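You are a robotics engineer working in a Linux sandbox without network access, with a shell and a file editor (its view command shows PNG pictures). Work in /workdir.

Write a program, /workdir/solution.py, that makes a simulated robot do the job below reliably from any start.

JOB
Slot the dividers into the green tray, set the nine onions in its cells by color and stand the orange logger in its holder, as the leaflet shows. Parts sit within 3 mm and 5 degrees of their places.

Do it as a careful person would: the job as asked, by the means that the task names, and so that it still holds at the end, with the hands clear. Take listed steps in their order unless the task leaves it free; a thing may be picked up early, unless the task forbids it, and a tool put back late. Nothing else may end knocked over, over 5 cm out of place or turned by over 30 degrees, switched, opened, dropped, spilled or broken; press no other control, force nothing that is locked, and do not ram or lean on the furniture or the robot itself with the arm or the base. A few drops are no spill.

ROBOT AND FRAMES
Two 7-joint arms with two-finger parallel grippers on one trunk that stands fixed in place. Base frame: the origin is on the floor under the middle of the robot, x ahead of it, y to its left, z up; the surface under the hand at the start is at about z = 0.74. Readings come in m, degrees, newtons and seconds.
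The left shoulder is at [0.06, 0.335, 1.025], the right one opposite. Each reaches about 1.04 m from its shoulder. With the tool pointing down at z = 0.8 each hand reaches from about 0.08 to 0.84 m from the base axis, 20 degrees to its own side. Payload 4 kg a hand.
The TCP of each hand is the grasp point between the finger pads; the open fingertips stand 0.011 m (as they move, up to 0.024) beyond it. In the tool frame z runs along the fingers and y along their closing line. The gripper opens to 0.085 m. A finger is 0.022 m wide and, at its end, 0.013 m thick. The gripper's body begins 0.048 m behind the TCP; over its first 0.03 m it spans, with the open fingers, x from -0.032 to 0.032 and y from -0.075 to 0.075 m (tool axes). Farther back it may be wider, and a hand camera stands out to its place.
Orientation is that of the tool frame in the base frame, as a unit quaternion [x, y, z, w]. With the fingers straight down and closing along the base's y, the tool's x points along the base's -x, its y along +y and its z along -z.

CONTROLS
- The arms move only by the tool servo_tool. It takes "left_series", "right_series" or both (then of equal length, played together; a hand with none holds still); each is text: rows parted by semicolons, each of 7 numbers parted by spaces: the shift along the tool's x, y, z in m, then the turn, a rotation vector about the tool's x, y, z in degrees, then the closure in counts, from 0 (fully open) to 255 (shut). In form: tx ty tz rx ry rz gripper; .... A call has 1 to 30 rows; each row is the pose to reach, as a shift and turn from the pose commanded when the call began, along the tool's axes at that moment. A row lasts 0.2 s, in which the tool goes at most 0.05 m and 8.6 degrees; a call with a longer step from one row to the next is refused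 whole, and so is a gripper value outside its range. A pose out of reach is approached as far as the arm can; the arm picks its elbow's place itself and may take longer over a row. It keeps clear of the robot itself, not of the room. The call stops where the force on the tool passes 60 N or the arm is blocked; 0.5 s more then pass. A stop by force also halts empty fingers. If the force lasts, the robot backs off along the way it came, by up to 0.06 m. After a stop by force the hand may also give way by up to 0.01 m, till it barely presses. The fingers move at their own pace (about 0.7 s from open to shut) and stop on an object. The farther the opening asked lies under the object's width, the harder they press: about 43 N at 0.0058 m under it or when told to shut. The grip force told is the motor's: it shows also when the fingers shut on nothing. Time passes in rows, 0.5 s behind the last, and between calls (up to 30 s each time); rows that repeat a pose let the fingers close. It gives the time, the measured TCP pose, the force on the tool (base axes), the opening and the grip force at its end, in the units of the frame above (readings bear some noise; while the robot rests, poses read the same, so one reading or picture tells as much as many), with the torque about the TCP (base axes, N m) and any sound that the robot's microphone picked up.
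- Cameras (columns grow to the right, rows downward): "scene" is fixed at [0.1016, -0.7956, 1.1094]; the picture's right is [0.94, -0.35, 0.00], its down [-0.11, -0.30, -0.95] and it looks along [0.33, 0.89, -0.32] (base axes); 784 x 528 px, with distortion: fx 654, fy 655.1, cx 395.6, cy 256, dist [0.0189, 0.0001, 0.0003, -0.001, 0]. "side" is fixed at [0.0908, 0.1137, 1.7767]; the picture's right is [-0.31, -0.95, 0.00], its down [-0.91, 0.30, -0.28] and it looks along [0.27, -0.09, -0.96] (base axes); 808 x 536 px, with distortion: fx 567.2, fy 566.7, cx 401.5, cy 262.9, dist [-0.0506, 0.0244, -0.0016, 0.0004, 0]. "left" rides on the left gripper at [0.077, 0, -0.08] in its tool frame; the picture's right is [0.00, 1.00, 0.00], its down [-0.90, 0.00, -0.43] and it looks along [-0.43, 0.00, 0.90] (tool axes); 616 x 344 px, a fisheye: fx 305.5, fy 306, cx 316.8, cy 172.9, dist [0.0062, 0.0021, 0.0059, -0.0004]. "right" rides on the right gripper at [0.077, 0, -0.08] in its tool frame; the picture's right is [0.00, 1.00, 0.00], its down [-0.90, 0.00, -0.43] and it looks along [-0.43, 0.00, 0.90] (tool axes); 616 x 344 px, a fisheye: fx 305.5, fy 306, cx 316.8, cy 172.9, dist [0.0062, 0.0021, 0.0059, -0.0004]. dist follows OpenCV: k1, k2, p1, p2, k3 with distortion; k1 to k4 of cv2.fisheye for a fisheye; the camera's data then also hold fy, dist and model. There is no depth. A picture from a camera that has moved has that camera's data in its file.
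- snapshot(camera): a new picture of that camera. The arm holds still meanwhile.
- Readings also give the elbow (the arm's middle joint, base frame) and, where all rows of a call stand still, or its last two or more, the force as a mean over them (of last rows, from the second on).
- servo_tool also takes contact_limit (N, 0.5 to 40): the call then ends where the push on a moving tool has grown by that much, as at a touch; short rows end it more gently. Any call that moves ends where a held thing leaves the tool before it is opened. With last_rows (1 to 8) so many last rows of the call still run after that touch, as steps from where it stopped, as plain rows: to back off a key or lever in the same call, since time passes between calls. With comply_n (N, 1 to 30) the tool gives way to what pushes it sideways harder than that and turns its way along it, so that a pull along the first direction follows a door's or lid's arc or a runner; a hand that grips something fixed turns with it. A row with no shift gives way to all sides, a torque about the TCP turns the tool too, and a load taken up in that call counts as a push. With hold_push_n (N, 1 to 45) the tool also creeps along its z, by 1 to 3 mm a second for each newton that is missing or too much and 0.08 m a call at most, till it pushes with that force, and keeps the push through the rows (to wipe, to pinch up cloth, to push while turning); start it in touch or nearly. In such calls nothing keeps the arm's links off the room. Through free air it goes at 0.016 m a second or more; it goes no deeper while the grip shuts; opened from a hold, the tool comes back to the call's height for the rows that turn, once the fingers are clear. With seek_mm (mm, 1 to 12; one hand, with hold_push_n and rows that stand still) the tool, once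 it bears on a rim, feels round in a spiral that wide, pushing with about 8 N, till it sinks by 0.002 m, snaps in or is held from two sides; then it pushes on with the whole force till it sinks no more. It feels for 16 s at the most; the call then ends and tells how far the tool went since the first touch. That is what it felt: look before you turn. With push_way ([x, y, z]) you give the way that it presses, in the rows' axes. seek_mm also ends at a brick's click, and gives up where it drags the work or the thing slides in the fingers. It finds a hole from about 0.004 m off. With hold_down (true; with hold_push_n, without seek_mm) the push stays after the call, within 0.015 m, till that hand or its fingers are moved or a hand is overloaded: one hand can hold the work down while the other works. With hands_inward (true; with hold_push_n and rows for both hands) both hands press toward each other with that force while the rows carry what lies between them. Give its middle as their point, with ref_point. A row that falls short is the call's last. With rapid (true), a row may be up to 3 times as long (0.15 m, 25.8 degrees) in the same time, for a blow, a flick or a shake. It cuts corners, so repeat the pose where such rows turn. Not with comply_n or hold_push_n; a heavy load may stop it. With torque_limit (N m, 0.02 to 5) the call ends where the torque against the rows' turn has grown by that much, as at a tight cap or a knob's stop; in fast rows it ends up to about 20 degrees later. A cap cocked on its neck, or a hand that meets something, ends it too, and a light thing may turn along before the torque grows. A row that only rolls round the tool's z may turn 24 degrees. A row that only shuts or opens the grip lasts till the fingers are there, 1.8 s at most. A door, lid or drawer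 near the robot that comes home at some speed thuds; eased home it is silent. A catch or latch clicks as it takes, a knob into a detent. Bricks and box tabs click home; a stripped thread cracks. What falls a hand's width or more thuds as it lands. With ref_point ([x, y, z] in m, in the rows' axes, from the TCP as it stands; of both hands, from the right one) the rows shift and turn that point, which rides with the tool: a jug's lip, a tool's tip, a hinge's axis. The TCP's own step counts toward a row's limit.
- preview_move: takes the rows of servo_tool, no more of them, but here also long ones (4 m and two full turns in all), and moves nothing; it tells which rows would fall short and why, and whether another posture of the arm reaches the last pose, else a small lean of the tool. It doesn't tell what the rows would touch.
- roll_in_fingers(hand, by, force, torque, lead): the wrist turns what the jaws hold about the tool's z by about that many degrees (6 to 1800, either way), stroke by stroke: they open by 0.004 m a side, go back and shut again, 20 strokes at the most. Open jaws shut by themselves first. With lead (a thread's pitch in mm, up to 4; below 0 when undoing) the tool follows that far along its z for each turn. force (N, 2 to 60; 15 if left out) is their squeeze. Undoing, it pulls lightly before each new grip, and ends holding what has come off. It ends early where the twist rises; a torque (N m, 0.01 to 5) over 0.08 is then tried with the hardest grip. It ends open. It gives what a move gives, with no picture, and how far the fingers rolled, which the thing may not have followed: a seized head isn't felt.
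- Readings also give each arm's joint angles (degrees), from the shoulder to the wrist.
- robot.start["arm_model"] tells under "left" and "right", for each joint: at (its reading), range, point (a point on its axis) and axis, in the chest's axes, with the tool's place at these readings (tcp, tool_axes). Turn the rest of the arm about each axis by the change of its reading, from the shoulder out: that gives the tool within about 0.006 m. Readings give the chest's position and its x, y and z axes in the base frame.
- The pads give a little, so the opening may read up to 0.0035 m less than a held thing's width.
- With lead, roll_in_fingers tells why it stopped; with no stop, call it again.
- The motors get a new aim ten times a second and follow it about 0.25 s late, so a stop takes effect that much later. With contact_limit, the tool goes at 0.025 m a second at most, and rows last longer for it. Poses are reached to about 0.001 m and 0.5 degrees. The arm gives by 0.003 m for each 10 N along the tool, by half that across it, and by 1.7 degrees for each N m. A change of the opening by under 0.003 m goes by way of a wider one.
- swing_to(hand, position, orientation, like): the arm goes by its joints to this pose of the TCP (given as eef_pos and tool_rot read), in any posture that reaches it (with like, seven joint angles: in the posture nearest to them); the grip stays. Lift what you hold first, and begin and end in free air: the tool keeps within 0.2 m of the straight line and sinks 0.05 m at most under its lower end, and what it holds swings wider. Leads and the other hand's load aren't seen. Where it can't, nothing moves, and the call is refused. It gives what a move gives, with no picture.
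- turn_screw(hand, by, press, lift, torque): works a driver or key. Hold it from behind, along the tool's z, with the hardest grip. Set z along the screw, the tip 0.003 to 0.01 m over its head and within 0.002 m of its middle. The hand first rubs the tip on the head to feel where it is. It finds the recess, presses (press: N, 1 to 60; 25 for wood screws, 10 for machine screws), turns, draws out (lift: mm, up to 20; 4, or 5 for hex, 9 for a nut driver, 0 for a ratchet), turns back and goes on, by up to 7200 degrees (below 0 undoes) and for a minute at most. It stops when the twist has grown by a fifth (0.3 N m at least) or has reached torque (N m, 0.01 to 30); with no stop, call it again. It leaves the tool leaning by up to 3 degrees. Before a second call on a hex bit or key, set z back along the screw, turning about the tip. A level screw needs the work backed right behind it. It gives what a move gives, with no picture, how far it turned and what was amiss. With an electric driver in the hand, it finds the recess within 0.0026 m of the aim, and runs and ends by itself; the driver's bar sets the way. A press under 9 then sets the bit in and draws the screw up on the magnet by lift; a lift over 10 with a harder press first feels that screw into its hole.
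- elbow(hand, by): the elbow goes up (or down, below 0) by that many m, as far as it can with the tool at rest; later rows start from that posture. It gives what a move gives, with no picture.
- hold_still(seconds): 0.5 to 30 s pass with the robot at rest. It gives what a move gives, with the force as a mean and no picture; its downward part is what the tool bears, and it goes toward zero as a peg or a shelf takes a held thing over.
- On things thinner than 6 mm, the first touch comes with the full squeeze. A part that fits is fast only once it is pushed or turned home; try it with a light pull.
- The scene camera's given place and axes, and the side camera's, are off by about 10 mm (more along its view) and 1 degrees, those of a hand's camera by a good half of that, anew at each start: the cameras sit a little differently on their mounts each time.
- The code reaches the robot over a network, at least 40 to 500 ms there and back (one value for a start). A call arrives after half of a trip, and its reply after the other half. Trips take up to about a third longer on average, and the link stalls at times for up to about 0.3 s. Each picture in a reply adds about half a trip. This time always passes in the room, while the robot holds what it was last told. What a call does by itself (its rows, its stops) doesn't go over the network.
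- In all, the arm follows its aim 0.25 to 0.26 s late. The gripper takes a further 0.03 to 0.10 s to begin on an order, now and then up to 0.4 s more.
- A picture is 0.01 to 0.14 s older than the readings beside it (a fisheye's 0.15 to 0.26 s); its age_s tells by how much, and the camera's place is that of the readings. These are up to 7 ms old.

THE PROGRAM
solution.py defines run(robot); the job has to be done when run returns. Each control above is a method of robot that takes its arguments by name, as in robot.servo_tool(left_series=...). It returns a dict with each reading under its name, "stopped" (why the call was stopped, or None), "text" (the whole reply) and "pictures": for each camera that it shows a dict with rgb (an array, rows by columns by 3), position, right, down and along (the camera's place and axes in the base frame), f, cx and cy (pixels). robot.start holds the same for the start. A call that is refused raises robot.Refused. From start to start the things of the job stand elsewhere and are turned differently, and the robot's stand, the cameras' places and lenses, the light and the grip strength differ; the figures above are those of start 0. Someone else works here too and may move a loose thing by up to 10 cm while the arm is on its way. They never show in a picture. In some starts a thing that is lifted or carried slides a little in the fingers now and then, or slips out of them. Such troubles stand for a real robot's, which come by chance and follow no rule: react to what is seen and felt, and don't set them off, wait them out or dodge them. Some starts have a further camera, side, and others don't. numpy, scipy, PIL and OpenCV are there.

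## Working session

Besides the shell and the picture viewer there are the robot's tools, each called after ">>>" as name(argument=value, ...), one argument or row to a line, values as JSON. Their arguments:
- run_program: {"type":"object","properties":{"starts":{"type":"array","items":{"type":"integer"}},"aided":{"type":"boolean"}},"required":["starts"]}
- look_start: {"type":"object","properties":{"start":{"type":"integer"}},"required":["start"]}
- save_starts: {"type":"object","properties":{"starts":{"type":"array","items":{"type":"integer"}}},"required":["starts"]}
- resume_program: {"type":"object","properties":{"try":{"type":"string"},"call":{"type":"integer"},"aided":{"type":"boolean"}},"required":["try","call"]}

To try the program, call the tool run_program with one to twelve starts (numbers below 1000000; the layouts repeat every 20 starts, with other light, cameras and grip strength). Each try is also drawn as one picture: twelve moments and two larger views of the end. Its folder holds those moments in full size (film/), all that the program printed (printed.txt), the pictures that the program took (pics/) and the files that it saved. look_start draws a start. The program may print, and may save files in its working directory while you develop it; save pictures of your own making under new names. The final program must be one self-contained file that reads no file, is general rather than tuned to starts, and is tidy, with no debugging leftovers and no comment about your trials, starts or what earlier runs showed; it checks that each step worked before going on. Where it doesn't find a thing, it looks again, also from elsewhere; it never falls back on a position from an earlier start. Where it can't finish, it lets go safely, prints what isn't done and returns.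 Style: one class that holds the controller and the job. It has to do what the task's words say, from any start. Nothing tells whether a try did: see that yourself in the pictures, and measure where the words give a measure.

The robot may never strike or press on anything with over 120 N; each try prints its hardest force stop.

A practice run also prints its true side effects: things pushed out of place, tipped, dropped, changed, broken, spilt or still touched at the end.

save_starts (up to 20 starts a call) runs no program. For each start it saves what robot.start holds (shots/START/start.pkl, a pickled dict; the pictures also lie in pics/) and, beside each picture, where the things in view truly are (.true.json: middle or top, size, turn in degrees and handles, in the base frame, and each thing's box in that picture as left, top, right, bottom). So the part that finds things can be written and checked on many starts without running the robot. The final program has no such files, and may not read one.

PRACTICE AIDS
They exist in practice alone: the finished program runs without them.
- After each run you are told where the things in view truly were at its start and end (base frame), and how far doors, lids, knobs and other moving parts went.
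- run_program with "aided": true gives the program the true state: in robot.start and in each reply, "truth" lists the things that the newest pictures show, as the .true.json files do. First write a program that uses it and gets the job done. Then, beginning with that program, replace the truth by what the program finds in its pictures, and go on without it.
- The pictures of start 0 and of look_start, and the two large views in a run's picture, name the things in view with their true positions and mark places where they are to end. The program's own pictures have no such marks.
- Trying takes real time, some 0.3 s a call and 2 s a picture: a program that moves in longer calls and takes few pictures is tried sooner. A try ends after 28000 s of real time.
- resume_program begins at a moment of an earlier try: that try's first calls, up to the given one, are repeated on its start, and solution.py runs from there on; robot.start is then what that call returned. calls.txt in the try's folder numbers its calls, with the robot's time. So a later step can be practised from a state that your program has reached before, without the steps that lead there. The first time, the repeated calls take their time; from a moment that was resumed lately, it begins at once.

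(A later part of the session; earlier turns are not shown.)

```bash
cd /workdir/dev; cat src/c_geom.py src/d_robot.py
```

```text
def tool_axes(yaw, pitch):
    """The tool's axes as columns. The camera looks along the yaw, and a pitch tips the fingers that way."""
    angles = np.stack(np.broadcast_arrays(yaw, -np.asarray(pitch)), -1)
    return Rotation.from_euler('ZY', angles, degrees=True).as_matrix() * [-1, 1, -1]


def pose_of(position, axes):
    yaw = bearing(axes[:2, 1]) - 90
    return np.r_[position, yaw, np.degrees(np.arctan2(axes[:2, 2] @ heading(yaw), -axes[2, 2]))]


def at_height(pose, height):
    return np.r_[pose[:2], height, pose[3:]]


def steps(start, goal, shift, turn=ROW_TURN):
    """Evenly spaced poses after start, up to goal."""
    count = max(np.linalg.norm((goal - start)[:3]) / shift, np.linalg.norm((goal - start)[3:]) / turn, 1)
    return np.linspace(start, goal, int(np.ceil(count - 1e-6)) + 1)[1:]


def paced(path, shift):
    """Rows along a path of poses that start and end gently."""
    moves = np.diff(path, axis=0)
    lengths = np.maximum(np.linalg.norm(moves[:, :3], axis=1) / shift, np.linalg.norm(moves[:, 3:], axis=1) / ROW_TURN)
    marks = np.r_[0, np.cumsum(lengths + 1e-9)]
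    count = int(np.ceil(marks[-1])) + 2
    speeds = np.minimum(np.minimum(np.arange(1, count + 1), np.arange(count, 0, -1)) / 2.5, 1)
    times = np.cumsum(speeds) / speeds.sum() * marks[-1]
    return np.stack([np.interp(times, marks, column) for column in path.T], -1)


def box_gap(place, half, points):
    """How far these points are outside a box that stands at the place."""
    beyond = abs(relative(place, points)) - half
    return np.linalg.norm(np.maximum(beyond, 0), axis=-1) + np.minimum(beyond.max(-1), 0)


def counts(gap):
    return int(round(np.clip(255 * (1 - gap / 0.085), 0, 255)))


class Job:
    """The controller and the job. A step that fails raises RuntimeError and is tried afresh."""

    def __init__(self, robot):
        self.robot = robot
        self.state = robot.start
        self.shoulder, self.roll_sign, self.mount = {}, {}, {}
        self.pose, self.command, self.doubt = {}, {}, {}
        self.grip = dict.fromkeys(HANDS, 0)
        self.held = dict.fromkeys(HANDS)
        self.calibrated = set()
        self.views = []
        self.tray = self.rack = self.leaflet = self.logger = None
        self.onions = []
        for hand in HANDS:
            model, picture = robot.start['arm_model'][hand], robot.start['pictures'][hand]
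            self.shoulder[hand] = np.add(robot.start['chest position'], model['point'][1])
            self.roll_sign[hand] = np.sign(model['axis'][6][2])
            frame = np.c_[picture['right'], picture['down'], picture['along']]
            self.mount[hand] = np.r_[(picture['position'] - self.measured(hand)[0]) @ frame, 0, 0, 0]
            self.resync(hand)

    # Moving

    def measured(self, hand):
        return np.array(self.state[hand + '_eef_pos']), Rotation.from_quat(self.state[hand + '_tool_rot']).as_matrix()

    def gap(self, hand):
        return self.state[hand + '_finger_gap']

    def arm(self, hand, poses):
        """From the shoulder to the wrist, for these poses."""
        fingers = tool_axes(poses[..., 3], poses[..., 4])[..., 2]
        return poses[..., :3] - WRIST * fingers - self.shoulder[hand]

    def resync(self, hand, doubt=1.0):
        """Takes the measured pose as the commanded one, after a call that ended early."""
        self.command[hand] = self.measured(hand)
        self.pose[hand] = pose_of(*self.command[hand])
        self.doubt[hand] = doubt

    def follow(self, hand, poses, **options):
        """Plays the poses as rows. Returns False if a touch or the arm's reach ended them early."""
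        poses = np.concatenate([poses, poses[-1:]])
        for part in np.array_split(poses, np.ceil(len(poses) / (30 if options else 21))):
            origin, axes = self.command[hand]
            turns = axes.T @ tool_axes(part[:, 3], part[:, 4])
            rows = np.c_[(part[:, :3] - origin) @ axes, Rotation.from_matrix(turns).as_rotvec(degrees=True)]
            series = '; '.join(' '.join('%.6f' % value for value in row) + ' %d' % self.grip[hand] for row in rows)
            self.state = self.robot.servo_tool(**{hand + '_series': series}, **options)
            position, measured = self.measured(hand)
            goal, goal_axes = part[-1, :3], axes @ turns[-1]
            twist = Rotation.from_matrix(goal_axes.T @ measured).as_rotvec()
            if self.state['stopped'] or np.linalg.norm(position - goal) > 0.008 or np.linalg.norm(twist) > 0.05:
                self.resync(hand, 0.1 if self.state['stopped'] else 1.0)
                self.check_hold(hand)
                return False
            loaded = np.linalg.norm(self.state[hand + '_wrist_force']) > 2.5
            gain = 0 if loaded else self.doubt[hand] / (self.doubt[hand] + 1)
            self.doubt[hand] = self.doubt[hand] * (1 - gain) + 0.02
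            self.command[hand] = (goal + gain * (position - goal),
                                  goal_axes @ Rotation.from_rotvec(gain * twist).as_matrix())
            self.pose[hand] = part[-1]
        self.check_hold(hand)
        return True

    def check_hold(self, hand):
        if self.held[hand] and self.gap(hand) < self.held[hand].least_gap:
            lost, self.held[hand] = self.held[hand], None
            raise RuntimeError('the %s slipped out of the fingers' % lost.name)

    def near_turn(self, hand, pose):
        """The same pose, with its yaw counted from the hand's present one."""
        return np.r_[pose[:3], self.pose[hand][3] + wrap(pose[3] - self.pose[hand][3]), pose[4]]

    def glide(self, hand, pose, shift=0.025):
        """A short straight move through free air."""
        if not self.follow(hand, paced(np.array([self.pose[hand], self.near_turn(hand, pose)]), shift)):
            raise RuntimeError('the %s arm could not finish a move' % hand)

    def feel(self, hand, pose, limit, shift=0.002):
        """A slow straight move that ends at a touch. Returns True if there was none."""
        return self.follow(hand, steps(self.pose[hand], self.near_turn(hand, pose), shift, 1.0), contact_limit=limit)

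    def rise(self, hand, height=CARRY):
        if self.pose[hand][2] < height - 0.002:
            self.glide(hand, at_height(self.pose[hand], height), 0.02)

    def set_gap(self, hand, gap):
        self.grip[hand] = counts(gap)
        self.state = self.robot.servo_tool(**{hand + '_series': '; '.join(['0 0 0 0 0 0 %d' % self.grip[hand]] * 2)})

    def leaflet_gap(self, hand, poses):
        """How far the hand and what it holds stay from the leaflet, for each pose."""
        if self.leaflet is None:
            return np.ones(len(poses))
        balls = np.concatenate([HAND_BALLS, self.held[hand].balls]) if self.held[hand] else HAND_BALLS
        centres = poses[:, None, :3] + balls[:, :3] @ tool_axes(poses[:, 3], poses[:, 4]).transpose(0, 2, 1)
        x, y = np.moveaxis(relative(self.leaflet, centres[..., :2]), -1, 0)
        before = (centres[..., 2] - TABLE) * np.sin(LEAFLET_LEAN) - y * np.cos(LEAFLET_LEAN)
        outside = np.max([before, abs(x) - LEAFLET_HALF_WIDTH, y - LEAFLET_DEPTH, centres[..., 2] - LEAFLET_TOP], 0)
        return (outside - balls[:, 3]).min(1)

    def route(self, hand, goal):
        """A path to the goal that keeps off the shoulder, the leaflet and the ends of the wrist's roll."""
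        start, goal = self.pose[hand].copy(), np.array(goal, float)
        ends = [bearing(self.arm(hand, pose)) for pose in (start, goal)]
        roll = self.roll_sign[hand] * self.state[hand + '_joint angles'][6]
        roll += wrap(start[3] - ends[0] - 180 - roll)
        goal[3] = start[3] + ends[1] - ends[0] + wrap(goal[3] - ends[1] - 180) - roll
        least = min(0.33, *(np.linalg.norm(self.arm(hand, pose)[:2]) for pose in (start, goal)))
        back = np.r_[turned([0, -1], -90 if self.leaflet is None else self.leaflet[2]), 0, 0, 0]
        paths = []
        for pull in np.arange(0, 0.26, 0.05):
            corners = [start, start + pull * back, goal + pull * back, goal]
            path = np.concatenate([[start]] + [steps(a, b, 0.01, 3) for a, b in zip(corners, corners[1:])])
            arm = self.arm(hand, path)[:, :2]
            path[:, :2] += unit(arm) * np.maximum(least - np.linalg.norm(arm, axis=1), 0)[:, None]
            gaps = self.leaflet_gap(hand, path)
            if gaps.min() >= min(0.02, gaps[0], gaps[-1]) - 0.002:
                return path
            paths.append((gaps.min(), path))
        gap, path = max(paths, key=lambda option: option[0])
        if gap < 0:
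            raise RuntimeError('the leaflet is in the way')
        return path

    def raise_elbow(self, hand, tolerance=45):
        """Brings the elbow back above the arm if it has swung out by more than the tolerance."""
        arm = unit(self.arm(hand, self.pose[hand]))
        elbow, up = (unit(v - v @ arm * arm) for v in (self.state[hand + '_elbow'] - self.shoulder[hand], np.eye(3)[2]))
        if elbow @ up < np.cos(np.radians(tolerance)):
            self.state = self.robot.elbow(hand=hand, by=0.25)
            self.resync(hand)

    def travel(self, hand, goal):
        self.rise(hand)
        for _ in range(3):
            arrived = self.follow(hand, paced(self.route(hand, goal), 0.03 if self.held[hand] else ROW_SHIFT))
            self.raise_elbow(hand, 45 if arrived else 5)
            if arrived:
                return
        raise RuntimeError('the %s arm could not get to its place' % hand)

    def park(self, hand):
        spot = self.shoulder[hand][:2] + 0.37 * heading(38 * SIDE[hand])
        if distance(self.pose[hand], spot) > 0.02:
            self.travel(hand, np.r_[spot, 0.96, 180 + 38 * SIDE[hand], 0])

    def take_turn(self, hand):
        """Clears the other arm away, so that this one can work."""
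        self.park('left' if hand == 'right' else 'right')
        if hand not in self.calibrated:
            self.calibrate(hand)

    def strain(self, hand, poses):
        """A cost for working in each pose and above it: infinite out of reach or at the leaflet."""
        above = poses.copy()
        above[:, 2] = np.maximum(poses[:, 2], CARRY)
        arm = self.arm(hand, poses)
        near, far = np.linalg.norm(arm[:, :2], axis=1), np.linalg.norm(self.arm(hand, above), axis=1)
        roll = abs(wrap(poses[:, 3] - bearing(arm.T) - 180))
        room = np.minimum(self.leaflet_gap(hand, poses), self.leaflet_gap(hand, above))
        cost = ((roll / 100) ** 4 + (poses[:, 4] / 8) ** 2 + 60 * np.maximum(0.30 - near, 0)
                + 40 * np.maximum(far - 0.68, 0) + 100 * np.maximum(0.04 - room, 0))
        return np.where((near > 0.26) & (far < 0.722) & (roll < 140) & (room > 0.008), cost, np.inf)

    # Looking

    def view(self, hand, picture=None):
        if picture is None:
            picture = self.robot.snapshot(camera=hand)['pictures'][hand]
        view = make_view(picture, *self.measured(hand), self.gap(hand), self.mount[hand])
        view.hand = hand
        return view

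    def look(self, hand, spot, yaw=None, ahead=0.06, height=LOOK):
        """A view in which the spot lies this far ahead of the point under the camera, as nearly as can be."""
        outward = bearing(spot - self.shoulder[hand][:2])
        yaws = outward + 180 + np.arange(-120, 121, 15) if yaw is None else np.array([yaw])
        shifts = grid(np.arange(-0.3, 0.301, 0.01), np.arange(-0.3, 0.301, 0.01)).reshape(-1, 2)
        shifts = shifts[np.argsort(np.linalg.norm(shifts, axis=1))]
        for tried in (shifts[:1], shifts[::3]):
            poses = np.array([np.r_[spot + heading(angle) * (CAMERA_BEHIND - ahead) + shift, height, angle, 0]
                              for angle in yaws for shift in tried])
            cost = self.strain(hand, poses) + 200 * np.tile(np.linalg.norm(tried, axis=1), len(yaws))
            cost[np.linalg.norm(self.arm(hand, poses)[:, :2], axis=1) < 0.28 + 0.6 * (height - LOOK)] = np.inf
            if np.isfinite(cost.min()):
                self.travel(hand, poses[cost.argmin()])
                return self.view(hand)
        raise RuntimeError('there is no place to look from')

    def survey(self, hand):
        """Views of this arm's half of the table, from places that stay short of the leaflet."""
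        self.rise(hand, HIGH)
        side, views = SIDE[hand], []
        turn = 1 if self.roll_sign[hand] * self.state[hand + '_joint angles'][6] < 0 else -1
        for y, yaw in ((0.07 if turn == side else 0.19, 90), (0.33, 90), (0.22, 170)):
            self.travel(hand, np.array([0.47, side * y, HIGH, turn * yaw, 0]))
            views.append(self.view(hand))
        return views

    def look_round(self):
        """Surveys the whole table with both hands."""
        self.views = []
        for hand in ('right', 'left'):
            self.park('left' if hand == 'right' else 'right')
            self.views += self.survey(hand)

    def calibrate(self, hand):
        """Finds the camera's true mount from views of the tray in several directions."""
        for _ in range(3):
            facing = bearing(self.tray[:2] - self.shoulder[hand][:2]) + 180
            turns = ((90, 0.05, LOOK), (0, -0.05, HIGH - 0.03), (0, 0.06, LOOK), (-90, -0.05, LOOK))
            views = [self.look(hand, self.tray[:2] + turned([0, aside], facing + turn), facing + turn, 0.075, height)
                     for turn, aside, height in turns]
            fit = fit_tray(views, self.tray, self.mount[hand])
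            if fit:
                self.tray, self.mount[hand] = fit
                self.calibrated.add(hand)
                for view in self.views:
                    aim(view, self.mount[view.hand])
                return
            self.tray = self.first_found(search_tray, views[-2:], 'tray')
        raise RuntimeError('the %s camera could not be set up on the tray' % hand)

    def first_found(self, search, views, name):
        """The result of a search in these views or, failing that, in a new survey."""
        found = search(views)
        if found is None:
            self.look_round()
            found = search(self.views)
        if found is None:
            raise RuntimeError('the %s was not found' % name)
        return found

    def find_tray(self, hand, local, yaw, ahead):
        """Measures the tray from above a point of it, looking along a yaw in its frame."""
        for attempt in range(4):
            before = self.tray
            if attempt % 2 == 0:
                view = self.look(hand, placed(before, local), before[2] + yaw, ahead)
            else:
                view = self.look(hand, before[:2], None, 0.08, HIGH - 0.03)
            fit = fit_tray([view], before)
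            if fit is None or distance(fit[0], before) > 0.012 or abs(wrap(fit[0][2] - before[2])) > 4:
                found = search_tray([view])
                fit = found is not None and fit_tray([view], found)
            if fit:
                self.tray = fit[0]
                if attempt % 2 == 0 and distance(self.tray, before) < 0.012:
                    return view
        raise RuntimeError('the tray could not be measured')
```

```bash
cd /workdir/dev; cat src/e_job.py src/trace.py src/harness.py; ls /workdir /workdir/runs
```

```text
    # Gripping

    def room(self, points, skip=None):
        """How far these points on the table are from every known thing but the one at skip."""
        rounds = [(onion.spot, ONION_RADIUS) for onion in self.onions] + [(placed(self.tray, CUP), 0.016)]
        rounds += [] if self.logger is None else [(self.logger, LOGGER_RADIUS)]
        gaps = [distance(points, spot) - radius for spot, radius in rounds
                if skip is None or distance(spot, skip) > 0.015]
        gaps += [box_gap(self.tray, TRAY_HALF, points),
                 box_gap(np.r_[placed(self.tray, [0, -0.124]), self.tray[2]], [0.036, 0.012], points),
                 box_gap(self.rack, [0.075, 0.072], points),
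                 box_gap(np.r_[placed(self.leaflet, [0, LEAFLET_DEPTH / 2]), self.leaflet[2]],
                         [LEAFLET_HALF_WIDTH, LEAFLET_DEPTH / 2], points)]
        return np.min(gaps, 0)

    def stances(self, point, yaws, pitches, width, beyond, free=False):
        """The best (cost, pose) for each (hand, pitch) that puts the pads, this far beyond the TCP, at the point.

        With free, the open fingers also keep clear of the things round a thing of that width.
        """
        options = {}
        for hand, pitch in itertools.product(HANDS, pitches):
            poses = np.c_[point - beyond * tool_axes(yaws, pitch)[..., 2], yaws, np.full(len(yaws), pitch)]
            cost = self.strain(hand, poses)
            if free:
                fingers = grid([-0.011, 0, 0.011], np.outer([-1, 1], width / 2 + np.array([0.008, 0.021])).ravel())
                room = self.room(np.array([point[:2] + turned(fingers, yaw) for yaw in yaws]), point).min((1, 2))
                cost = cost + 400 * np.maximum(0.012 - room, 0) + 1500 * np.maximum(-room, 0)
            if np.isfinite(cost.min()):
                options[hand, pitch] = (cost.min(), poses[cost.argmin()])
        return options

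    def grasp(self, hand, pose, name, point, width, opening, balls=()):
        """Grips a thing of this width and lifts it, noting where its point lies in the hand."""
        self.set_gap(hand, opening)
        self.travel(hand, at_height(pose, CARRY))
        self.glide(hand, at_height(pose, pose[2] + 0.04))
        if not self.feel(hand, pose, 5, 0.004):
            raise RuntimeError('the fingers met something above the %s' % name)
        position, axes = self.measured(hand)
        self.set_gap(hand, 0)
        if not width - 0.006 < self.gap(hand) < width + 0.003:
            raise RuntimeError('the fingers missed the %s' % name)
        self.held[hand] = SimpleNamespace(name=name, offset=(point - position) @ axes * [1, 0, 1],
                                          pitch=pose_of(position, axes)[4], width=width,
                                          least_gap=0.5 * self.gap(hand), balls=np.reshape(balls, (-1, 4)))
        self.glide(hand, at_height(pose, pose[2] + 0.03), 0.01)
        self.rise(hand)

    def holding_at(self, hand, point, yaw, tilt=0.0):
        """The tool pose that brings the held thing's point there."""
        held = self.held[hand]
        return np.r_[point - tool_axes(yaw, held.pitch + tilt) @ held.offset, yaw, held.pitch + tilt]

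    def release(self, hand, slack):
        """Eases off the push, opens by the slack and lifts the hand straight up."""
        width, self.held[hand] = self.held[hand].width, None
        self.set_gap(hand, width + slack)
        self.glide(hand, at_height(self.pose[hand], self.pose[hand][2] + 0.035), 0.01)

    def set_down(self, hand, point, yaw, depth, slack):
        """Lowers the held thing by this depth onto the point and lets go of it there."""
        pose = self.holding_at(hand, point, yaw)
        self.travel(hand, at_height(pose, CARRY))
        self.glide(hand, at_height(pose, pose[2] + depth))
        self.feel(hand, at_height(pose, pose[2] - 0.004), 3.5)
        if self.pose[hand][2] > pose[2] + 0.008:
            self.rise(hand)
            return False
        self.release(hand, slack)
        return True

    # Dividers

    def find_divider(self, hand, colour):
        """The place of a divider of this colour in the rack, with its yaw as the hand should take it."""
        for attempt in range(3):
            facing = bearing(self.rack[:2] - self.shoulder[hand][:2]) + 180
            view = self.look(hand, self.rack[:2], facing + wrap(self.rack[2] - facing, 180), 0.1, LOOK + 0.03 * attempt)
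            before, self.rack = self.rack, self.first_found(search_rack, [view], 'rack')
            if distance(before, self.rack) > 0.03:
                continue
            top = RACK_FLOOR + DIVIDER_HEIGHT
            slots = [np.r_[placed(self.rack, [0, y]), facing + wrap(self.rack[2] - facing, 180)] for y in RACK_SLOTS]
            shares = [max(share(view, colour, raised(placed(slot, patch(0, y, 0.045, 0)), top - 0.002))
                          for y in np.arange(-0.006, 0.0061, 0.001)) for slot in slots]
            for index in np.argsort(-np.round(shares, 1), kind='stable'):
                if shares[index] > 0.5:
                    slot = slots[index]
                    view = self.look(hand, slot[:2], slot[2], DIVIDER_LENGTH[colour] / 2 - 0.015)
                    place = measure_divider(view, slot, colour, top)
                    if place is not None:
                        return place
        raise RuntimeError('no %s divider was found in the rack' % colour)

    def slot_in(self, hand, slot, half, nudge):
        """Sets the divider's near end against the wall, swings the far end in and pushes it home."""
        def pose(shift, height, tilt):
            corner = placed(slot, np.add(nudge, [shift - half, 0]))
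            middle = np.r_[corner + half * np.cos(np.radians(tilt)) * heading(slot[2]),
                           height + half * np.sin(np.radians(tilt))]
            return self.near_turn(hand, self.holding_at(hand, middle, slot[2], tilt))

        self.glide(hand, pose(0.0025, RIM + 0.005, 3))
        corners = [self.pose[hand], pose(0.0025, RIM - 0.006, 3), pose(-0.0025, RIM - 0.006, 3),
                   pose(-0.0025, RIM - 0.006, 0), pose(-0.0015, RIM - 0.014, 0)]
        rows = np.concatenate([steps(a, b, 0.0015, 0.4) for a, b in zip(corners, corners[1:])])
        if not self.follow(hand, rows, contact_limit=6):
            return False
        home = pose(-0.0015, FLOOR, 0)
        self.feel(hand, at_height(home, home[2] - 0.003), 6)
        return self.pose[hand][2] < home[2] + 0.008

    def fit_divider(self, colour, local):
        hand, half = 'left', DIVIDER_LENGTH[colour] / 2
        self.take_turn(hand)
        self.set_gap(hand, 0.085)
        place = self.find_divider(hand, colour)
        grip = np.r_[place[:2], RACK_FLOOR + 0.010]
        options = self.stances(grip, np.array([place[2]]), (0, 8, 15), 0.004, fingertip(0))
        options = [option for (side, _), option in options.items() if side == hand]
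        if not options:
            raise RuntimeError('the %s divider is out of reach' % colour)
        self.grasp(hand, min(options, key=lambda option: option[0])[1], colour + ' divider',
                   np.r_[place[:2], RACK_FLOOR], 0.004, 0.020, [(x, 0, 0.02, 0.02) for x in (-half, half)])
        for nudge in ((0, 0), (0.002, 0), (-0.002, 0), (0, 0.002), (0, -0.002)):
            facing = bearing(self.tray[:2] - self.shoulder[hand][:2]) + 180 - self.tray[2]
            yaw = facing + wrap(local[2] - facing, 180)
            self.find_tray(hand, local[:2], yaw, half - 0.015)
            if self.slot_in(hand, np.r_[placed(self.tray, local[:2]), self.tray[2] + yaw], half, nudge):
                self.release(hand, 0.012)
                self.find_tray(hand, local[:2], yaw, half - 0.015)
                return
            self.rise(hand)
        raise RuntimeError('the %s divider would not go into its slot' % colour)

    # Onions

    def note_onions(self, view):
        """Updates the list of the onions that lie on the table."""
        found = [onion for onion in find_onions(view)
                 if box_gap(self.tray, TRAY_HALF, onion.spot) > 0 and abs(onion.spot[1]) < 0.62
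                 and (np.abs(relative(self.leaflet, onion.spot) - [0, 0.1]) > [LEAFLET_HALF_WIDTH, 0.11]).any()]
        for onion in found:
            onion.range = distance(onion.spot, view.eye)
        kept = []
        for onion in self.onions:
            centre = np.r_[onion.spot, TABLE + ONION_WAIST]
            in_sight = (distance(centre, view.eye) < 0.7 * (view.eye[2] - TABLE)
                        and sample(view.usable, ball_rim(view, centre, 0.03, 16)[0]).min() > 0.99)
            if not in_sight and all(distance(onion.spot, new.spot) > 0.03 for new in found):
                kept.append(onion)
        self.onions = kept + found

    def onion_stances(self, spot, pitches=(0, -10, 10, -20, 18)):
        return self.stances(np.r_[spot, TABLE + ONION_WAIST], np.arange(0, 360, 10), pitches,
                            2 * ONION_RADIUS, 0.014, free=True)

    def cell_stances(self, cell):
        return self.stances(np.r_[placed(self.tray, cell * CELL_PITCH), FLOOR + ONION_WAIST],
                            self.tray[2] + 90 + np.array([41, -41, 139, -139]), (0,), 2 * ONION_RADIUS, 0.014)

    def choose_onion(self, colour, cells):
        """The onion for the first of these cells, such that all of them are filled most easily."""
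        onions = [onion for onion in self.onions if onion.colour == colour]
        picks, places = [self.onion_stances(onion.spot) for onion in onions], [self.cell_stances(c) for c in cells]
        costs = [[min([pick[key][0] + place[key][0] + (key[0] == 'left') for key in pick if key in place]
                      + [20 if pick else 100]) for place in places] for pick in picks]
        orders = itertools.permutations(range(len(onions)), min(len(onions), len(cells)))
        return onions[min(orders, key=lambda order: sum(costs[i][k] for k, i in enumerate(order)))[0]]

    def relay(self, picks, places, stances):
        """A free spot on the table where a thing can change hands or grips: the key and the pose to leave it."""
        spots = grid(np.arange(0.27, 0.62, 0.03), np.arange(-0.36, 0.45, 0.03)).reshape(-1, 2)
        room = self.room(spots)
        best = (np.inf, None, None, None)
        for spot, gap in zip(spots[room > 0.04], room[room > 0.04]):
            there = stances(spot)
            onward = min((there[key][0] + places[key][0] for key in there if key in places), default=np.inf)
            for key in picks:
                if key in there:
                    cost = picks[key][0] + there[key][0] + onward + 50 * max(0.07 - gap, 0)
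                    best = min(best, (cost, key, spot, there[key][1]), key=lambda option: option[0])
        if best[1] is None:
            raise RuntimeError('there is no free spot that both moves reach')
        return best[1:]

    def set_onion(self, colour, cells):
        """Carries an onion to the first of these cells, by way of a spot on the table if it must."""
        onion = None
        for _ in range(6):
            if not any(known.colour == colour for known in self.onions):
                self.look_round()
                for view in self.views:
                    self.note_onions(view)
            if not any(known.colour == colour for known in self.onions):
                raise RuntimeError('no %s onion was found' % colour)
            onion = self.choose_onion(colour, cells)
            picks, places = self.onion_stances(onion.spot), self.cell_stances(cells[0])
            shared = [key for key in picks if key in places]
            if shared:
                key, stop = min(shared, key=lambda k: picks[k][0] + places[k][0] + (k[0] == 'left')), None
            else:
                key, stop, stop_pose = self.relay(picks, places, self.onion_stances)
            hand, pose = key[0], picks[key][1]
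            self.take_turn(hand)
            self.set_gap(hand, 0.066)
            self.note_onions(self.look(hand, onion.spot, pose[3], height=CARRY))
            seen = [new for new in self.onions if new is not onion and new.colour == colour
                    and distance(new.spot, onion.spot) < 0.015]
            if not seen:
                self.onions = [known for known in self.onions if known is not onion]
                continue
            onion, pose = seen[0], pose + np.r_[seen[0].spot - onion.spot, 0, 0, 0]
            self.onions = [known for known in self.onions if known is not onion]
            self.grasp(hand, pose, colour + ' onion', np.r_[onion.spot, TABLE], 2 * onion.radius, 0.066)
            if stop is not None:
                self.set_down(hand, np.r_[stop, TABLE], stop_pose[3], 0.02, 0.016)
                onion.spot = stop
                self.onions.append(onion)
                continue
            yaw = places[key][1][3] - self.tray[2]
            for _ in range(3):
                self.find_tray(hand, cells[0] * CELL_PITCH, yaw, 0.06)
                if self.set_down(hand, np.r_[placed(self.tray, cells[0] * CELL_PITCH), FLOOR],
                                 self.tray[2] + yaw, 0.036, 0.005):
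                    self.find_tray(hand, cells[0] * CELL_PITCH, yaw, 0.06)
                    return
        raise RuntimeError('the %s onion could not be set in its cell' % colour)

    # Logger

    def logger_stances(self, spot, foot=TABLE, free=True):
        return self.stances(np.r_[spot, foot + LOGGER_HEIGHT - 0.008], np.arange(0, 360, 10), (0, -10, 10, -20, 18),
                            2 * LOGGER_RADIUS, 0.017, free)

    def stand_logger(self):
        for _ in range(5):
            if self.logger is None:
                self.logger = self.first_found(
                    lambda views: next((spot for view in views for spot in find_loggers(view)), None), self.views, 'logger')
            picks, places = self.logger_stances(self.logger), self.logger_stances(placed(self.tray, CUP), FLOOR, False)
            shared = [key for key in picks if key in places]
            if shared:
                key, stop = min(shared, key=lambda k: picks[k][0] + places[k][0]), None
            else:
                key, stop, stop_pose = self.relay(picks, places, self.logger_stances)
            hand, pose = key[0], picks[key][1]
            self.take_turn(hand)
            self.set_gap(hand, 0.06)
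            self.views = [self.look(hand, self.logger, pose[3], 0.04)]
            seen = [spot for spot in find_loggers(self.views[0]) if distance(spot, self.logger) < 0.015]
            if not seen:
                self.logger = None
                continue
            pose, self.logger = pose + np.r_[seen[0] - self.logger, 0, 0, 0], None
            self.grasp(hand, pose, 'logger', np.r_[seen[0], TABLE], 2 * LOGGER_RADIUS, 0.040)
            if stop is not None:
                self.set_down(hand, np.r_[stop, TABLE], stop_pose[3], 0.02, 0.016)
                self.logger = stop
                continue
            yaw = places[key][1][3] - self.tray[2]
            for _ in range(5):
                self.find_tray(hand, CUP, yaw, 0.06)
                if self.set_down(hand, np.r_[placed(self.tray, CUP), FLOOR], self.tray[2] + yaw, 0.030, 0.012):
                    self.find_tray(hand, CUP, yaw, 0.06)
                    return
        raise RuntimeError('the logger could not be stood in its cup')

    # The job

    def find_things(self):
        first = [self.view(hand, self.state['pictures'][hand]) for hand in HANDS]
        self.look_round()
        self.views += first
        self.leaflet = self.first_found(search_leaflet, self.views, 'leaflet')
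        self.tray = self.first_found(search_tray, self.views, 'tray')
        self.rack = self.first_found(search_rack, self.views, 'rack')

    def attempt(self, step, *arguments):
        for _ in range(4):
            try:
                return step(*arguments)
            except RuntimeError:
                for hand in HANDS:
                    if self.held[hand]:
                        raise
                    if self.pose[hand][2] < CARRY - 0.01:
                        self.set_gap(hand, self.gap(hand) + 0.012)
                        self.rise(hand)
        raise RuntimeError('gave up')

    def run(self):
        self.find_things()
        for colour, local in SLOTS:
            self.attempt(self.fit_divider, colour, np.array(local))
        self.take_turn('right')
        for view in self.views:
            self.note_onions(view)
        for index, (colour, _) in enumerate(CELLS):
            self.attempt(self.set_onion, colour, [np.array(cell) for other, cell in CELLS[index:] if other == colour])
        self.attempt(self.stand_logger)
        for hand in HANDS:
            self.park(hand)


def run(robot):
    Job(robot).run()
TRACE_F = ['search_tray', 'search_rack', 'search_leaflet', 'fit_tray', 'measure_divider', 'find_onions', 'find_loggers']
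TRACE_M = ['calibrate', 'look_round', 'grasp', 'release', 'set_down', 'find_divider', 'slot_in', 'fit_divider', 'set_onion', 'stand_logger', 'choose_onion', 'find_tray']


# ---- development harness ----
import pickle, time, traceback, functools, sys
np.set_printoptions(precision=4, suppress=True, linewidth=250)
_LOG = []; _OUT = []; _DEPTH = [0]
def _say(*a):
    _OUT.append('  ' * _DEPTH[0] + ' '.join(str(x) for x in a))
class _Rec:
    def __init__(s, robot):
        s._r = robot; s.start = robot.start; s.Refused = robot.Refused; _LOG.append(('start', {}, robot.start))
    def __getattr__(s, name):
        f = getattr(s._r, name)
        def call(**kw):
            try: r = f(**kw)
            except s.Refused as e:
                _LOG.append((name, kw, str(e))); _say('REFUSED', name, e); raise
            _LOG.append((name, kw, r)); n = len(_LOG) - 1
            if name == 'snapshot': _say('#%d snap %s' % (n, kw['camera']))
            else:
                h = kw.get('hand') or ('left' if 'left_series' in kw else 'right')
                if h + '_eef_pos' in r:
                    _say('#%d %s%s t%.0f' % (n, h[0], '' if name == 'servo_tool' else ' ' + name, r['clock']), r[h + '_eef_pos'], 'F', r.get(h + '_mean force', r[h + '_wrist_force']), 'M', r[h + '_moment'], 'gap', r[h + '_finger_gap'], 'J', np.round(r[h + '_joint angles']).astype(int), 'STOP ' + r['stopped'][11:75] if r['stopped'] else '')
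            return r
        return call
def _short(x):
    if isinstance(x, SimpleNamespace): return 'view' if hasattr(x, 'rgb') else {k: _short(v) for k, v in vars(x).items() if k != 'balls'}
    if isinstance(x, (list, tuple)): return '[' + ', '.join(str(_short(v)) for v in x[:9]) + ']'
    if isinstance(x, np.ndarray): return str(x) if x.size < 10 else 'array'
    if isinstance(x, (float, np.floating)): return round(float(x), 4)
    if callable(x): return getattr(x, '__name__', 'f')
    return x
def _trace(f, method):
    @functools.wraps(f)
    def g(*a, **k):
        head = '%s(%s)' % (f.__name__, ', '.join(str(_short(x)) for x in a[method:]))
        if method: _say('>', head)
        _DEPTH[0] += 1
        try: r = f(*a, **k)
        except Exception as e:
            _DEPTH[0] -= 1; _say('!', f.__name__, repr(e)); raise
        _DEPTH[0] -= 1
        if not method: _say('=', head, '->', _short(r))
        elif r is not None and not hasattr(r, 'rgb'): _say('<', f.__name__, _short(r))
        return r
    return g
for _n in TRACE_F:
    if _n in globals(): globals()[_n] = _trace(globals()[_n], 0)
for _n in TRACE_M:
    if hasattr(Job, _n): setattr(Job, _n, _trace(getattr(Job, _n), 1))
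def run(robot):
    t = time.time()
    try: (EXPERIMENT if 'EXPERIMENT' in globals() else lambda j: j.run())(Job(_Rec(robot)))
    except BaseException as e:
        _say(traceback.format_exc()); print('CRASH', repr(e)[:200], traceback.format_exc().splitlines()[-4:-2])
    print('calls', len(_LOG), 'secs', round(time.time() - t), 'fails', sorted({l.strip().split('Error(')[-1][:48] for l in _OUT if l.strip().startswith('!')}))
    open('trace.txt', 'w').write('\n'.join(_OUT) + '\n')
    if not getattr(robot, 'replay', False):
        def strip(r):
            if isinstance(r, str): return r
            r = dict(r)
            if 'pictures' in r: r['pictures'] = {c: {k: v for k, v in p.items() if k != 'rgb'} | {'sum': int(p['rgb'].sum())} for c, p in r['pictures'].items()}
            return r
        pickle.dump([(n, k, strip(r)) for n, k, r in _LOG], open('log.pkl', 'wb'))
/workdir:
__pycache__
dev
pics
runs
shots
solution.py
start0
view

/workdir/runs:
002_start0
003_start0
004_start0
005_start20
005_start21
005_start22
005_start23
005_start24
005_start25
005_start26
005_start27
005_start28
005_start29
006_start0
007_start1
007_start2
007_start3
007_start4
008_start3
008_start5
008_start6
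008_start7
008_start8
008_start9
```

```bash
cd /workdir/runs; for s in 6 9; do echo == $s; grep -v '^ *#' 008_start$s/trace.txt | cut -c1-220 | head -50; done; ls 008_start6 008_start6/pics | head -70; cat ../dev/mont.py ../dev/t1.py
```

```text
== 6
> look_round()
= search_leaflet([view, view, view, view, view, view, view, view]) -> [  0.652   0.238 -88.   ]
= search_tray([view, view, view, view, view, view, view, view]) -> [  0.372   0.198 272.   ]
= search_rack([view, view, view, view, view, view, view, view]) -> [0.42  0.466 6.   ]
> fit_divider(white, [0.    0.037 0.   ])
  > calibrate(left)
    = fit_tray([view, view, view, view], [  0.372   0.198 272.   ], [-0.0011 -0.0348 -0.1055  0.      0.      0.    ]) -> [[  0.3751   0.1961 273.2678], [-0.0015 -0.0311 -0.0914 -0.004   0.0073 -0.0036]]
  > find_divider(left, white)
    = search_rack([view]) -> [0.416 0.458 6.   ]
    = measure_divider(view, [  0.4216   0.4043 186.    ], white, 0.782) -> None
    = measure_divider(view, [  0.4179   0.4401 186.    ], white, 0.782) -> None
    = search_rack([view]) -> [0.416 0.458 9.   ]
    = measure_divider(view, [  0.4244   0.4047 189.    ], white, 0.782) -> None
    = measure_divider(view, [  0.4188   0.4402 189.    ], white, 0.782) -> None
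    = search_rack([view]) -> [0.416 0.458 9.   ]
    = measure_divider(view, [  0.4188   0.4402 189.    ], white, 0.782) -> None
    = measure_divider(view, [  0.4244   0.4047 189.    ], white, 0.782) -> None
  ! find_divider RuntimeError('no white divider was found in the rack')
! fit_divider RuntimeError('no white divider was found in the rack')
> fit_divider(white, [0.    0.037 0.   ])
  > find_divider(left, white)
    = search_rack([view]) -> [0.416 0.458 9.   ]
    = measure_divider(view, [  0.4244   0.4047 189.    ], white, 0.782) -> None
    = measure_divider(view, [  0.4188   0.4402 189.    ], white, 0.782) -> None
    = search_rack([view]) -> [0.416 0.458 9.   ]
    = measure_divider(view, [  0.4244   0.4047 189.    ], white, 0.782) -> None
    = measure_divider(view, [  0.4188   0.4402 189.    ], white, 0.782) -> None
    = search_rack([view]) -> [0.416 0.458 9.   ]
    = measure_divider(view, [  0.4244   0.4047 189.    ], white, 0.782) -> None
    = measure_divider(view, [  0.4188   0.4402 189.    ], white, 0.782) -> None
  ! find_divider RuntimeError('no white divider was found in the rack')
! fit_divider RuntimeError('no white divider was found in the rack')
> fit_divider(white, [0.    0.037 0.   ])
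  > find_divider(left, white)
    = search_rack([view]) -> [0.416 0.458 9.   ]
    = measure_divider(view, [  0.4244   0.4047 189.    ], white, 0.782) -> None
    = measure_divider(view, [  0.4188   0.4402 189.    ], white, 0.782) -> None
    = search_rack([view]) -> [0.416 0.458 9.   ]
    = measure_divider(view, [  0.4244   0.4047 189.    ], white, 0.782) -> None
    = measure_divider(view, [  0.4188   0.4402 189.    ], white, 0.782) -> None
    = search_rack([view]) -> [0.416 0.458 9.   ]
    = measure_divider(view, [  0.4244   0.4047 189.    ], white, 0.782) -> None
    = measure_divider(view, [  0.4188   0.4402 189.    ], white, 0.782) -> None
  ! find_divider RuntimeError('no white divider was found in the rack')
! fit_divider RuntimeError('no white divider was found in the rack')
> fit_divider(white, [0.    0.037 0.   ])
  > find_divider(left, white)
    = search_rack([view]) -> [0.416 0.458 9.   ]
    = measure_divider(view, [  0.4244   0.4047 189.    ], white, 0.782) -> None
    = measure_divider(view, [  0.4188   0.4402 189.    ], white, 0.782) -> None
== 9
> look_round()
= search_leaflet([view, view, view, view, view, view, view, view]) -> [  0.648   0.11  -94.   ]
= search_tray([view, view, view, view, view, view, view, view]) -> [  0.416   0.102 188.   ]
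= search_rack([view, view, view, view, view, view, view, view]) -> [ 0.416  0.358 18.   ]
> fit_divider(white, [0.    0.037 0.   ])
  > calibrate(left)
    = fit_tray([view, view, view, view], [  0.416   0.102 188.   ], [ 0.     -0.0362 -0.1061  0.      0.      0.    ]) -> [[  0.4213   0.1053 188.8756], [ 0.0033 -0.0329 -0.0947 -0.0097 -0.0064 -0.0007]]
  > find_divider(left, white)
    = search_rack([view]) -> [ 0.416  0.362 18.   ]
    = measure_divider(view, [  0.4327   0.3106 198.    ], white, 0.782) -> None
    = measure_divider(view, [  0.4216   0.3449 198.    ], white, 0.782) -> None
    = search_rack([view]) -> [ 0.416  0.362 15.   ]
    = measure_divider(view, [  0.43     0.3098 195.    ], white, 0.782) -> None
    = measure_divider(view, [  0.4207   0.3446 195.    ], white, 0.782) -> None
    = search_rack([view]) -> [ 0.416  0.362 15.   ]
    = measure_divider(view, [  0.43     0.3098 195.    ], white, 0.782) -> None
    = measure_divider(view, [  0.4207   0.3446 195.    ], white, 0.782) -> None
  ! find_divider RuntimeError('no white divider was found in the rack')
! fit_divider RuntimeError('no white divider was found in the rack')
> fit_divider(white, [0.    0.037 0.   ])
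  > find_divider(left, white)
    = search_rack([view]) -> [ 0.416  0.362 15.   ]
    = measure_divider(view, [  0.43     0.3098 195.    ], white, 0.782) -> None
    = measure_divider(view, [  0.4207   0.3446 195.    ], white, 0.782) -> None
    = search_rack([view]) -> [ 0.416  0.362 15.   ]
    = measure_divider(view, [  0.43     0.3098 195.    ], white, 0.782) -> None
    = measure_divider(view, [  0.4207   0.3446 195.    ], white, 0.782) -> None
    = search_rack([view]) -> [ 0.416  0.362 15.   ]
    = measure_divider(view, [  0.43     0.3098 195.    ], white, 0.782) -> None
    = measure_divider(view, [  0.4207   0.3446 195.    ], white, 0.782) -> None
  ! find_divider RuntimeError('no white divider was found in the rack')
! fit_divider RuntimeError('no white divider was found in the rack')
> fit_divider(white, [0.    0.037 0.   ])
  > find_divider(left, white)
    = search_rack([view]) -> [ 0.416  0.362 15.   ]
    = measure_divider(view, [  0.43     0.3098 195.    ], white, 0.782) -> None
    = measure_divider(view, [  0.4207   0.3446 195.    ], white, 0.782) -> None
    = search_rack([view]) -> [ 0.416  0.362 15.   ]
    = measure_divider(view, [  0.43     0.3098 195.    ], white, 0.782) -> None
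    = measure_divider(view, [  0.4207   0.3446 195.    ], white, 0.782) -> None
    = search_rack([view]) -> [ 0.416  0.362 15.   ]
    = measure_divider(view, [  0.43     0.3098 195.    ], white, 0.782) -> None
    = measure_divider(view, [  0.4207   0.3446 195.    ], white, 0.782) -> None
  ! find_divider RuntimeError('no white divider was found in the rack')
! fit_divider RuntimeError('no white divider was found in the rack')
> fit_divider(white, [0.    0.037 0.   ])
  > find_divider(left, white)
    = search_rack([view]) -> [ 0.416  0.362 15.   ]
    = measure_divider(view, [  0.43     0.3098 195.    ], white, 0.782) -> None
    = measure_divider(view, [  0.4207   0.3446 195.    ], white, 0.782) -> None
008_start6:
calls.txt
film
film.png
pics
printed.txt
solution.py
trace.txt

008_start6/pics:
000_left.json
000_left.png
000_right.json
000_right.png
000_scene.json
000_scene.png
000_side.json
000_side.png
007_right.json
007_right.png
009_right.json
009_right.png
012_right.json
012_right.png
017_left.json
017_left.png
020_left.json
020_left.png
022_left.json
022_left.png
025_left.json
025_left.png
027_left.json
027_left.png
030_left.json
030_left.png
032_left.json
032_left.png
036_left.json
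036_left.png
039_left.json
039_left.png
041_left.json
041_left.png
043_left.json
043_left.png
046_left.json
046_left.png
048_left.json
048_left.png
050_left.json
050_left.png
053_left.json
053_left.png
055_left.json
055_left.png
059_left.json
059_left.png
061_left.json
061_left.png
064_left.json
064_left.png
066_left.json
066_left.png
069_left.json
069_left.png
071_left.json
071_left.png
073_left.json
073_left.png
import cv2, numpy as np, sys
def montage(ims, cols, path):
    h=max(i.shape[0] for i in ims); w=max(i.shape[1] for i in ims)
    rows=(len(ims)+cols-1)//cols
    M=np.zeros((rows*h,cols*w,3),np.uint8)
    for k,i in enumerate(ims):
        if i.ndim==2: i=cv2.cvtColor(i,cv2.COLOR_GRAY2BGR)
        r,c=divmod(k,cols); M[r*h:r*h+i.shape[0],c*w:c*w+i.shape[1]]=i
    cv2.imwrite(path,M)
from job import *
import pickle,json,time
from mont import montage
np.set_printoptions(precision=4,suppress=True,linewidth=200)
def mkview(h,pic,st,mount=None):
    tcp=np.array(st[h+'_eef_pos']); R=Rotation.from_quat(st[h+'_tool_rot']).as_matrix()
    if mount is None: mount=np.r_[(np.array(pic['position'])-tcp)@np.c_[pic['right'],pic['down'],pic['along']],0,0,0]
    v=make_view(pic,tcp,R,st[h+'_finger_gap'],mount); v.mount=mount; v.raw=pic['rgb']; return v
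def truth(n):
    T=[]
    for c in ['scene','left','right','side']:
        try: ts=json.load(open(f'../shots/{n%20}/pics/000_{c}.true.json'))['things']
        except: continue
        for t in ts:
            if not any(u['name']==t['name'] and u['centre']==t['centre'] for u in T): T.append(t)
    return T
if __name__=='__main__':
  for n in range(10):
    s=pickle.load(open(f'../runs/005_start{20+n}/log.pkl','rb')); T=truth(n)
    for l in []:
        for t in l[4]:
            if not any(u['name']==t['name'] and u['centre']==t['centre'] for u in T): T.append(t)
    V=[mkview(l[1],l[2],l[3]) for l in s if l[0]=='survey']+[mkview(l[1],l[2],l[3]) for l in s if l[0]=='leaflet']
    t0=time.time(); tr=search_tray(V); t1=time.time(); rk=search_rack(V); lf=search_leaflet(V); t2=time.time()
    t=[t for t in T if t['name']=='trial tray'][0]; tt=np.r_[placed(np.r_[t['centre'][:2],t['yaw']],[-.016,.0115]),t['yaw']]
    d=[t for t in T if 'divider' in t['name']]; rt=np.r_[np.mean([x['centre'][:2] for x in d],0),d[0]['yaw']]
    t=([t for t in T if t['name']=='leaflet' and abs(t['centre'][1])<.4]+[dict(centre=[.75,0],yaw=-90)])[0]; lt=np.r_[placed(np.r_[t['centre'][:2],t['yaw']],[0,-.096]),t['yaw']]
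    e=lambda a,b: None if a is None else np.round(np.r_[(a-b)[:2]*1000,wrap(a[2]-b[2])],1)
    print(n,e(tr,tt),e(rk,rt),e(lf,lt),round(t1-t0,1),round(t2-t1,1))
    for h in HANDS:
        C=[l for l in s if l[0]=='cal' and l[1]==h]; m=mkview(h,C[0][2],C[0][3]).mount
        C=[mkview(h,l[2],l[3],m) for l in C]; r=fit_tray(C,tr,m)
        print('   ',h,r and (e(r[0],tt),np.round((r[1]-m)*1000,1)),r and [ (lambda q: q and e(q[0],r[0]).tolist())(fit_tray([c],tr)) for c in C])
```

```bash
cd /workdir/runs; for s in 5 7 8; do echo == $s; awk '/> stand_logger/{p=1} p' 008_start$s/trace.txt | grep -v '^ *#' | cut -c1-200 | head -24; done
```

```text
== 5
> stand_logger()
  = find_loggers(view) -> []
  = find_loggers(view) -> []
  = find_loggers(view) -> []
  = find_loggers(view) -> [[0.5167 0.3031]]
  = find_loggers(view) -> []
  = find_loggers(view) -> []
  > look_round()
  = find_loggers(view) -> []
  = find_loggers(view) -> []
  = find_loggers(view) -> []
  = find_loggers(view) -> []
  = find_loggers(view) -> [[0.5162 0.3052]]
  = find_loggers(view) -> []
  = find_loggers(view) -> []
  > look_round()
  = find_loggers(view) -> []
  = find_loggers(view) -> []
  = find_loggers(view) -> []
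  = find_loggers(view) -> []
  = find_loggers(view) -> [[0.5169 0.3027]]
  = find_loggers(view) -> []
  = find_loggers(view) -> []
  > look_round()
== 7
> stand_logger()
  = find_loggers(view) -> []
  = find_loggers(view) -> []
  = find_loggers(view) -> []
  = find_loggers(view) -> []
  = find_loggers(view) -> [[0.7751 0.3287]]
  = find_loggers(view) -> []
  = find_loggers(view) -> []
  > look_round()
  = find_loggers(view) -> []
  = find_loggers(view) -> []
  = find_loggers(view) -> []
  = find_loggers(view) -> [[0.7762 0.3265]]
  = find_loggers(view) -> []
  = find_loggers(view) -> []
  > look_round()
  = find_loggers(view) -> []
  = find_loggers(view) -> []
  = find_loggers(view) -> []
  = find_loggers(view) -> [[0.7747 0.3254]]
  = find_loggers(view) -> []
  = find_loggers(view) -> []
  > look_round()
  = find_loggers(view) -> []
== 8
> stand_logger()
  = find_loggers(view) -> []
  = find_loggers(view) -> []
  = find_loggers(view) -> []
  = find_loggers(view) -> []
  = find_loggers(view) -> []
  = find_loggers(view) -> [[0.507  0.2885]]
  = find_loggers(view) -> []
  = find_loggers(view) -> []
  > look_round()
  = find_loggers(view) -> []
  = find_loggers(view) -> []
  = find_loggers(view) -> []
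  = find_loggers(view) -> []
  = find_loggers(view) -> []
  = find_loggers(view) -> [[0.507  0.2884]]
  = find_loggers(view) -> []
  = find_loggers(view) -> []
  > look_round()
  = find_loggers(view) -> []
  = find_loggers(view) -> []
  = find_loggers(view) -> []
  = find_loggers(view) -> []
  = find_loggers(view) -> []
```

```bash
cd /workdir/runs; ls -la 008_start*/ | grep -v pics | head -60; cat 008_start6/printed.txt | cut -c1-300 | head; cat 008_start6/pics/039_left.json; grep -n snap 008_start6/trace.txt | head -20; head -50 008_start6/calls.txt | cut -c1-150
```

```text
008_start3/:
total 1580
drwxr-xr-x  4 agent agent    4096 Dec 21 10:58 .
drwxr-xr-x 26 agent agent    4096 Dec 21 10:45 ..
-rw-r--r--  1 agent agent    7221 Jan  1  1970 calls.txt
drwxr-xr-x  2 agent agent    4096 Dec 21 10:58 film
-rw-r--r--  1 agent agent 1474253 Jan  1  1970 film.png
-rw-r--r--  1 agent agent      28 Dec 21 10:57 printed.txt
-rw-r--r--  1 agent agent   59049 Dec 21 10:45 solution.py
-rw-r--r--  1 agent agent   51996 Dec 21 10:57 trace.txt

008_start5/:
total 1632
drwxr-xr-x  4 agent agent    4096 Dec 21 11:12 .
drwxr-xr-x 26 agent agent    4096 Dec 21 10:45 ..
-rw-r--r--  1 agent agent   15651 Jan  1  1970 calls.txt
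drwxr-xr-x  2 agent agent    4096 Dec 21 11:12 film
-rw-r--r--  1 agent agent 1466369 Jan  1  1970 film.png
-rw-r--r--  1 agent agent     191 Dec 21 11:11 printed.txt
-rw-r--r--  1 agent agent   59049 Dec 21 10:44 solution.py
-rw-r--r--  1 agent agent   89648 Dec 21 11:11 trace.txt

008_start6/:
total 1496
drwxr-xr-x  4 agent agent    4096 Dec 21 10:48 .
drwxr-xr-x 26 agent agent    4096 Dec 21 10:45 ..
-rw-r--r--  1 agent agent    2063 Jan  1  1970 calls.txt
drwxr-xr-x  2 agent agent    4096 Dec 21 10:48 film
-rw-r--r--  1 agent agent 1432651 Jan  1  1970 film.png
-rw-r--r--  1 agent agent     212 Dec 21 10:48 printed.txt
-rw-r--r--  1 agent agent   59049 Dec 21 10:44 solution.py
-rw-r--r--  1 agent agent   12199 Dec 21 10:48 trace.txt

008_start7/:
total 1576
drwxr-xr-x  4 agent agent    4096 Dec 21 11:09 .
drwxr-xr-x 26 agent agent    4096 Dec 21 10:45 ..
-rw-r--r--  1 agent agent   14583 Jan  1  1970 calls.txt
drwxr-xr-x  2 agent agent    4096 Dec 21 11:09 film
-rw-r--r--  1 agent agent 1415607 Jan  1  1970 film.png
-rw-r--r--  1 agent agent     234 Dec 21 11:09 printed.txt
-rw-r--r--  1 agent agent   59049 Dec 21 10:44 solution.py
-rw-r--r--  1 agent agent   84003 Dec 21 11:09 trace.txt

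008_start8/:
total 1548
drwxr-xr-x  4 agent agent    4096 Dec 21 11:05 .
drwxr-xr-x 26 agent agent    4096 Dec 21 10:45 ..
-rw-r--r--  1 agent agent   11710 Jan  1  1970 calls.txt
drwxr-xr-x  2 agent agent    4096 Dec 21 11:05 film
-rw-r--r--  1 agent agent 1405594 Jan  1  1970 film.png
-rw-r--r--  1 agent agent     105 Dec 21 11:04 printed.txt
-rw-r--r--  1 agent agent   59049 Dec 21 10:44 solution.py
-rw-r--r--  1 agent agent   72530 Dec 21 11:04 trace.txt

008_start9/:
total 1472
drwxr-xr-x  4 agent agent    4096 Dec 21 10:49 .
drwxr-xr-x 26 agent agent    4096 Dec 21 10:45 ..
-rw-r--r--  1 agent agent    2046 Jan  1  1970 calls.txt
CRASH RuntimeError('gave up') ['    ~~~~~~~~~~~~^^^^^^^^^^^^^^^^^^^^^^^^^^^^^^^^^^^^^^^^^^^', '  File "solution.py", line 1065, in attempt']
calls 102 secs 220 fails ["'no white divider was found in the rack')"]
{"position": [0.5232, 0.4136, 0.9908], "right": [0.1055, -0.9944, 0.0013], "down": [-0.8994, -0.0948, 0.4267], "along": [-0.4242, -0.0462, -0.9044], "f": 305.5, "cx": 316.8, "cy": 172.9, "fy": 306.0, "dist": [0.0062, 0.0021, 0.0059, -0.0004], "model": "fisheye", "age_s": 0.224}6:  #5 snap right
8:  #7 snap right
10:  #9 snap right
14:  #13 snap left
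16:  #15 snap left
18:  #17 snap left
25:    #19 snap left
27:    #21 snap left
29:    #23 snap left
31:    #25 snap left
36:    #28 snap left
39:    #30 snap left
42:    #32 snap left
45:    #34 snap left
48:    #36 snap left
51:    #38 snap left
54:    #40 snap left
57:    #42 snap left
60:    #44 snap left
68:    #47 snap left
1 4.0 s servo_tool
2 7.8 s servo_tool
3 9.3 s servo_tool
4 13.0 s servo_tool
5 13.2 s snapshot
6 15.9 s servo_tool
7 16.1 s snapshot
8 19.8 s servo_tool
9 20.0 s snapshot
10 23.3 s servo_tool
11 25.2 s servo_tool
12 28.4 s servo_tool
13 28.6 s snapshot
14 30.9 s servo_tool
15 31.1 s snapshot
16 34.8 s servo_tool
17 35.0 s snapshot
18 42.5 s servo_tool
19 42.7 s snapshot
20 46.6 s servo_tool
21 46.8 s snapshot
22 48.9 s servo_tool
23 49.1 s snapshot
24 53.0 s servo_tool
25 53.2 s snapshot
26 55.1 s servo_tool
27 59.5 s servo_tool
28 59.7 s snapshot
29 62.8 s servo_tool
30 63.0 s snapshot
31 65.1 s servo_tool
32 65.3 s snapshot
33 67.3 s servo_tool
34 67.5 s snapshot
35 70.7 s servo_tool
36 70.8 s snapshot
37 72.8 s servo_tool
38 73.0 s snapshot
39 75.3 s servo_tool
40 75.5 s snapshot
41 79.0 s servo_tool
42 79.2 s snapshot
43 81.2 s servo_tool
44 81.4 s snapshot
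45 83.0 s servo_tool
46 84.7 s servo_tool
47 85.0 s snapshot
48 88.2 s servo_tool
49 88.4 s snapshot
50 90.4 s servo_tool
```

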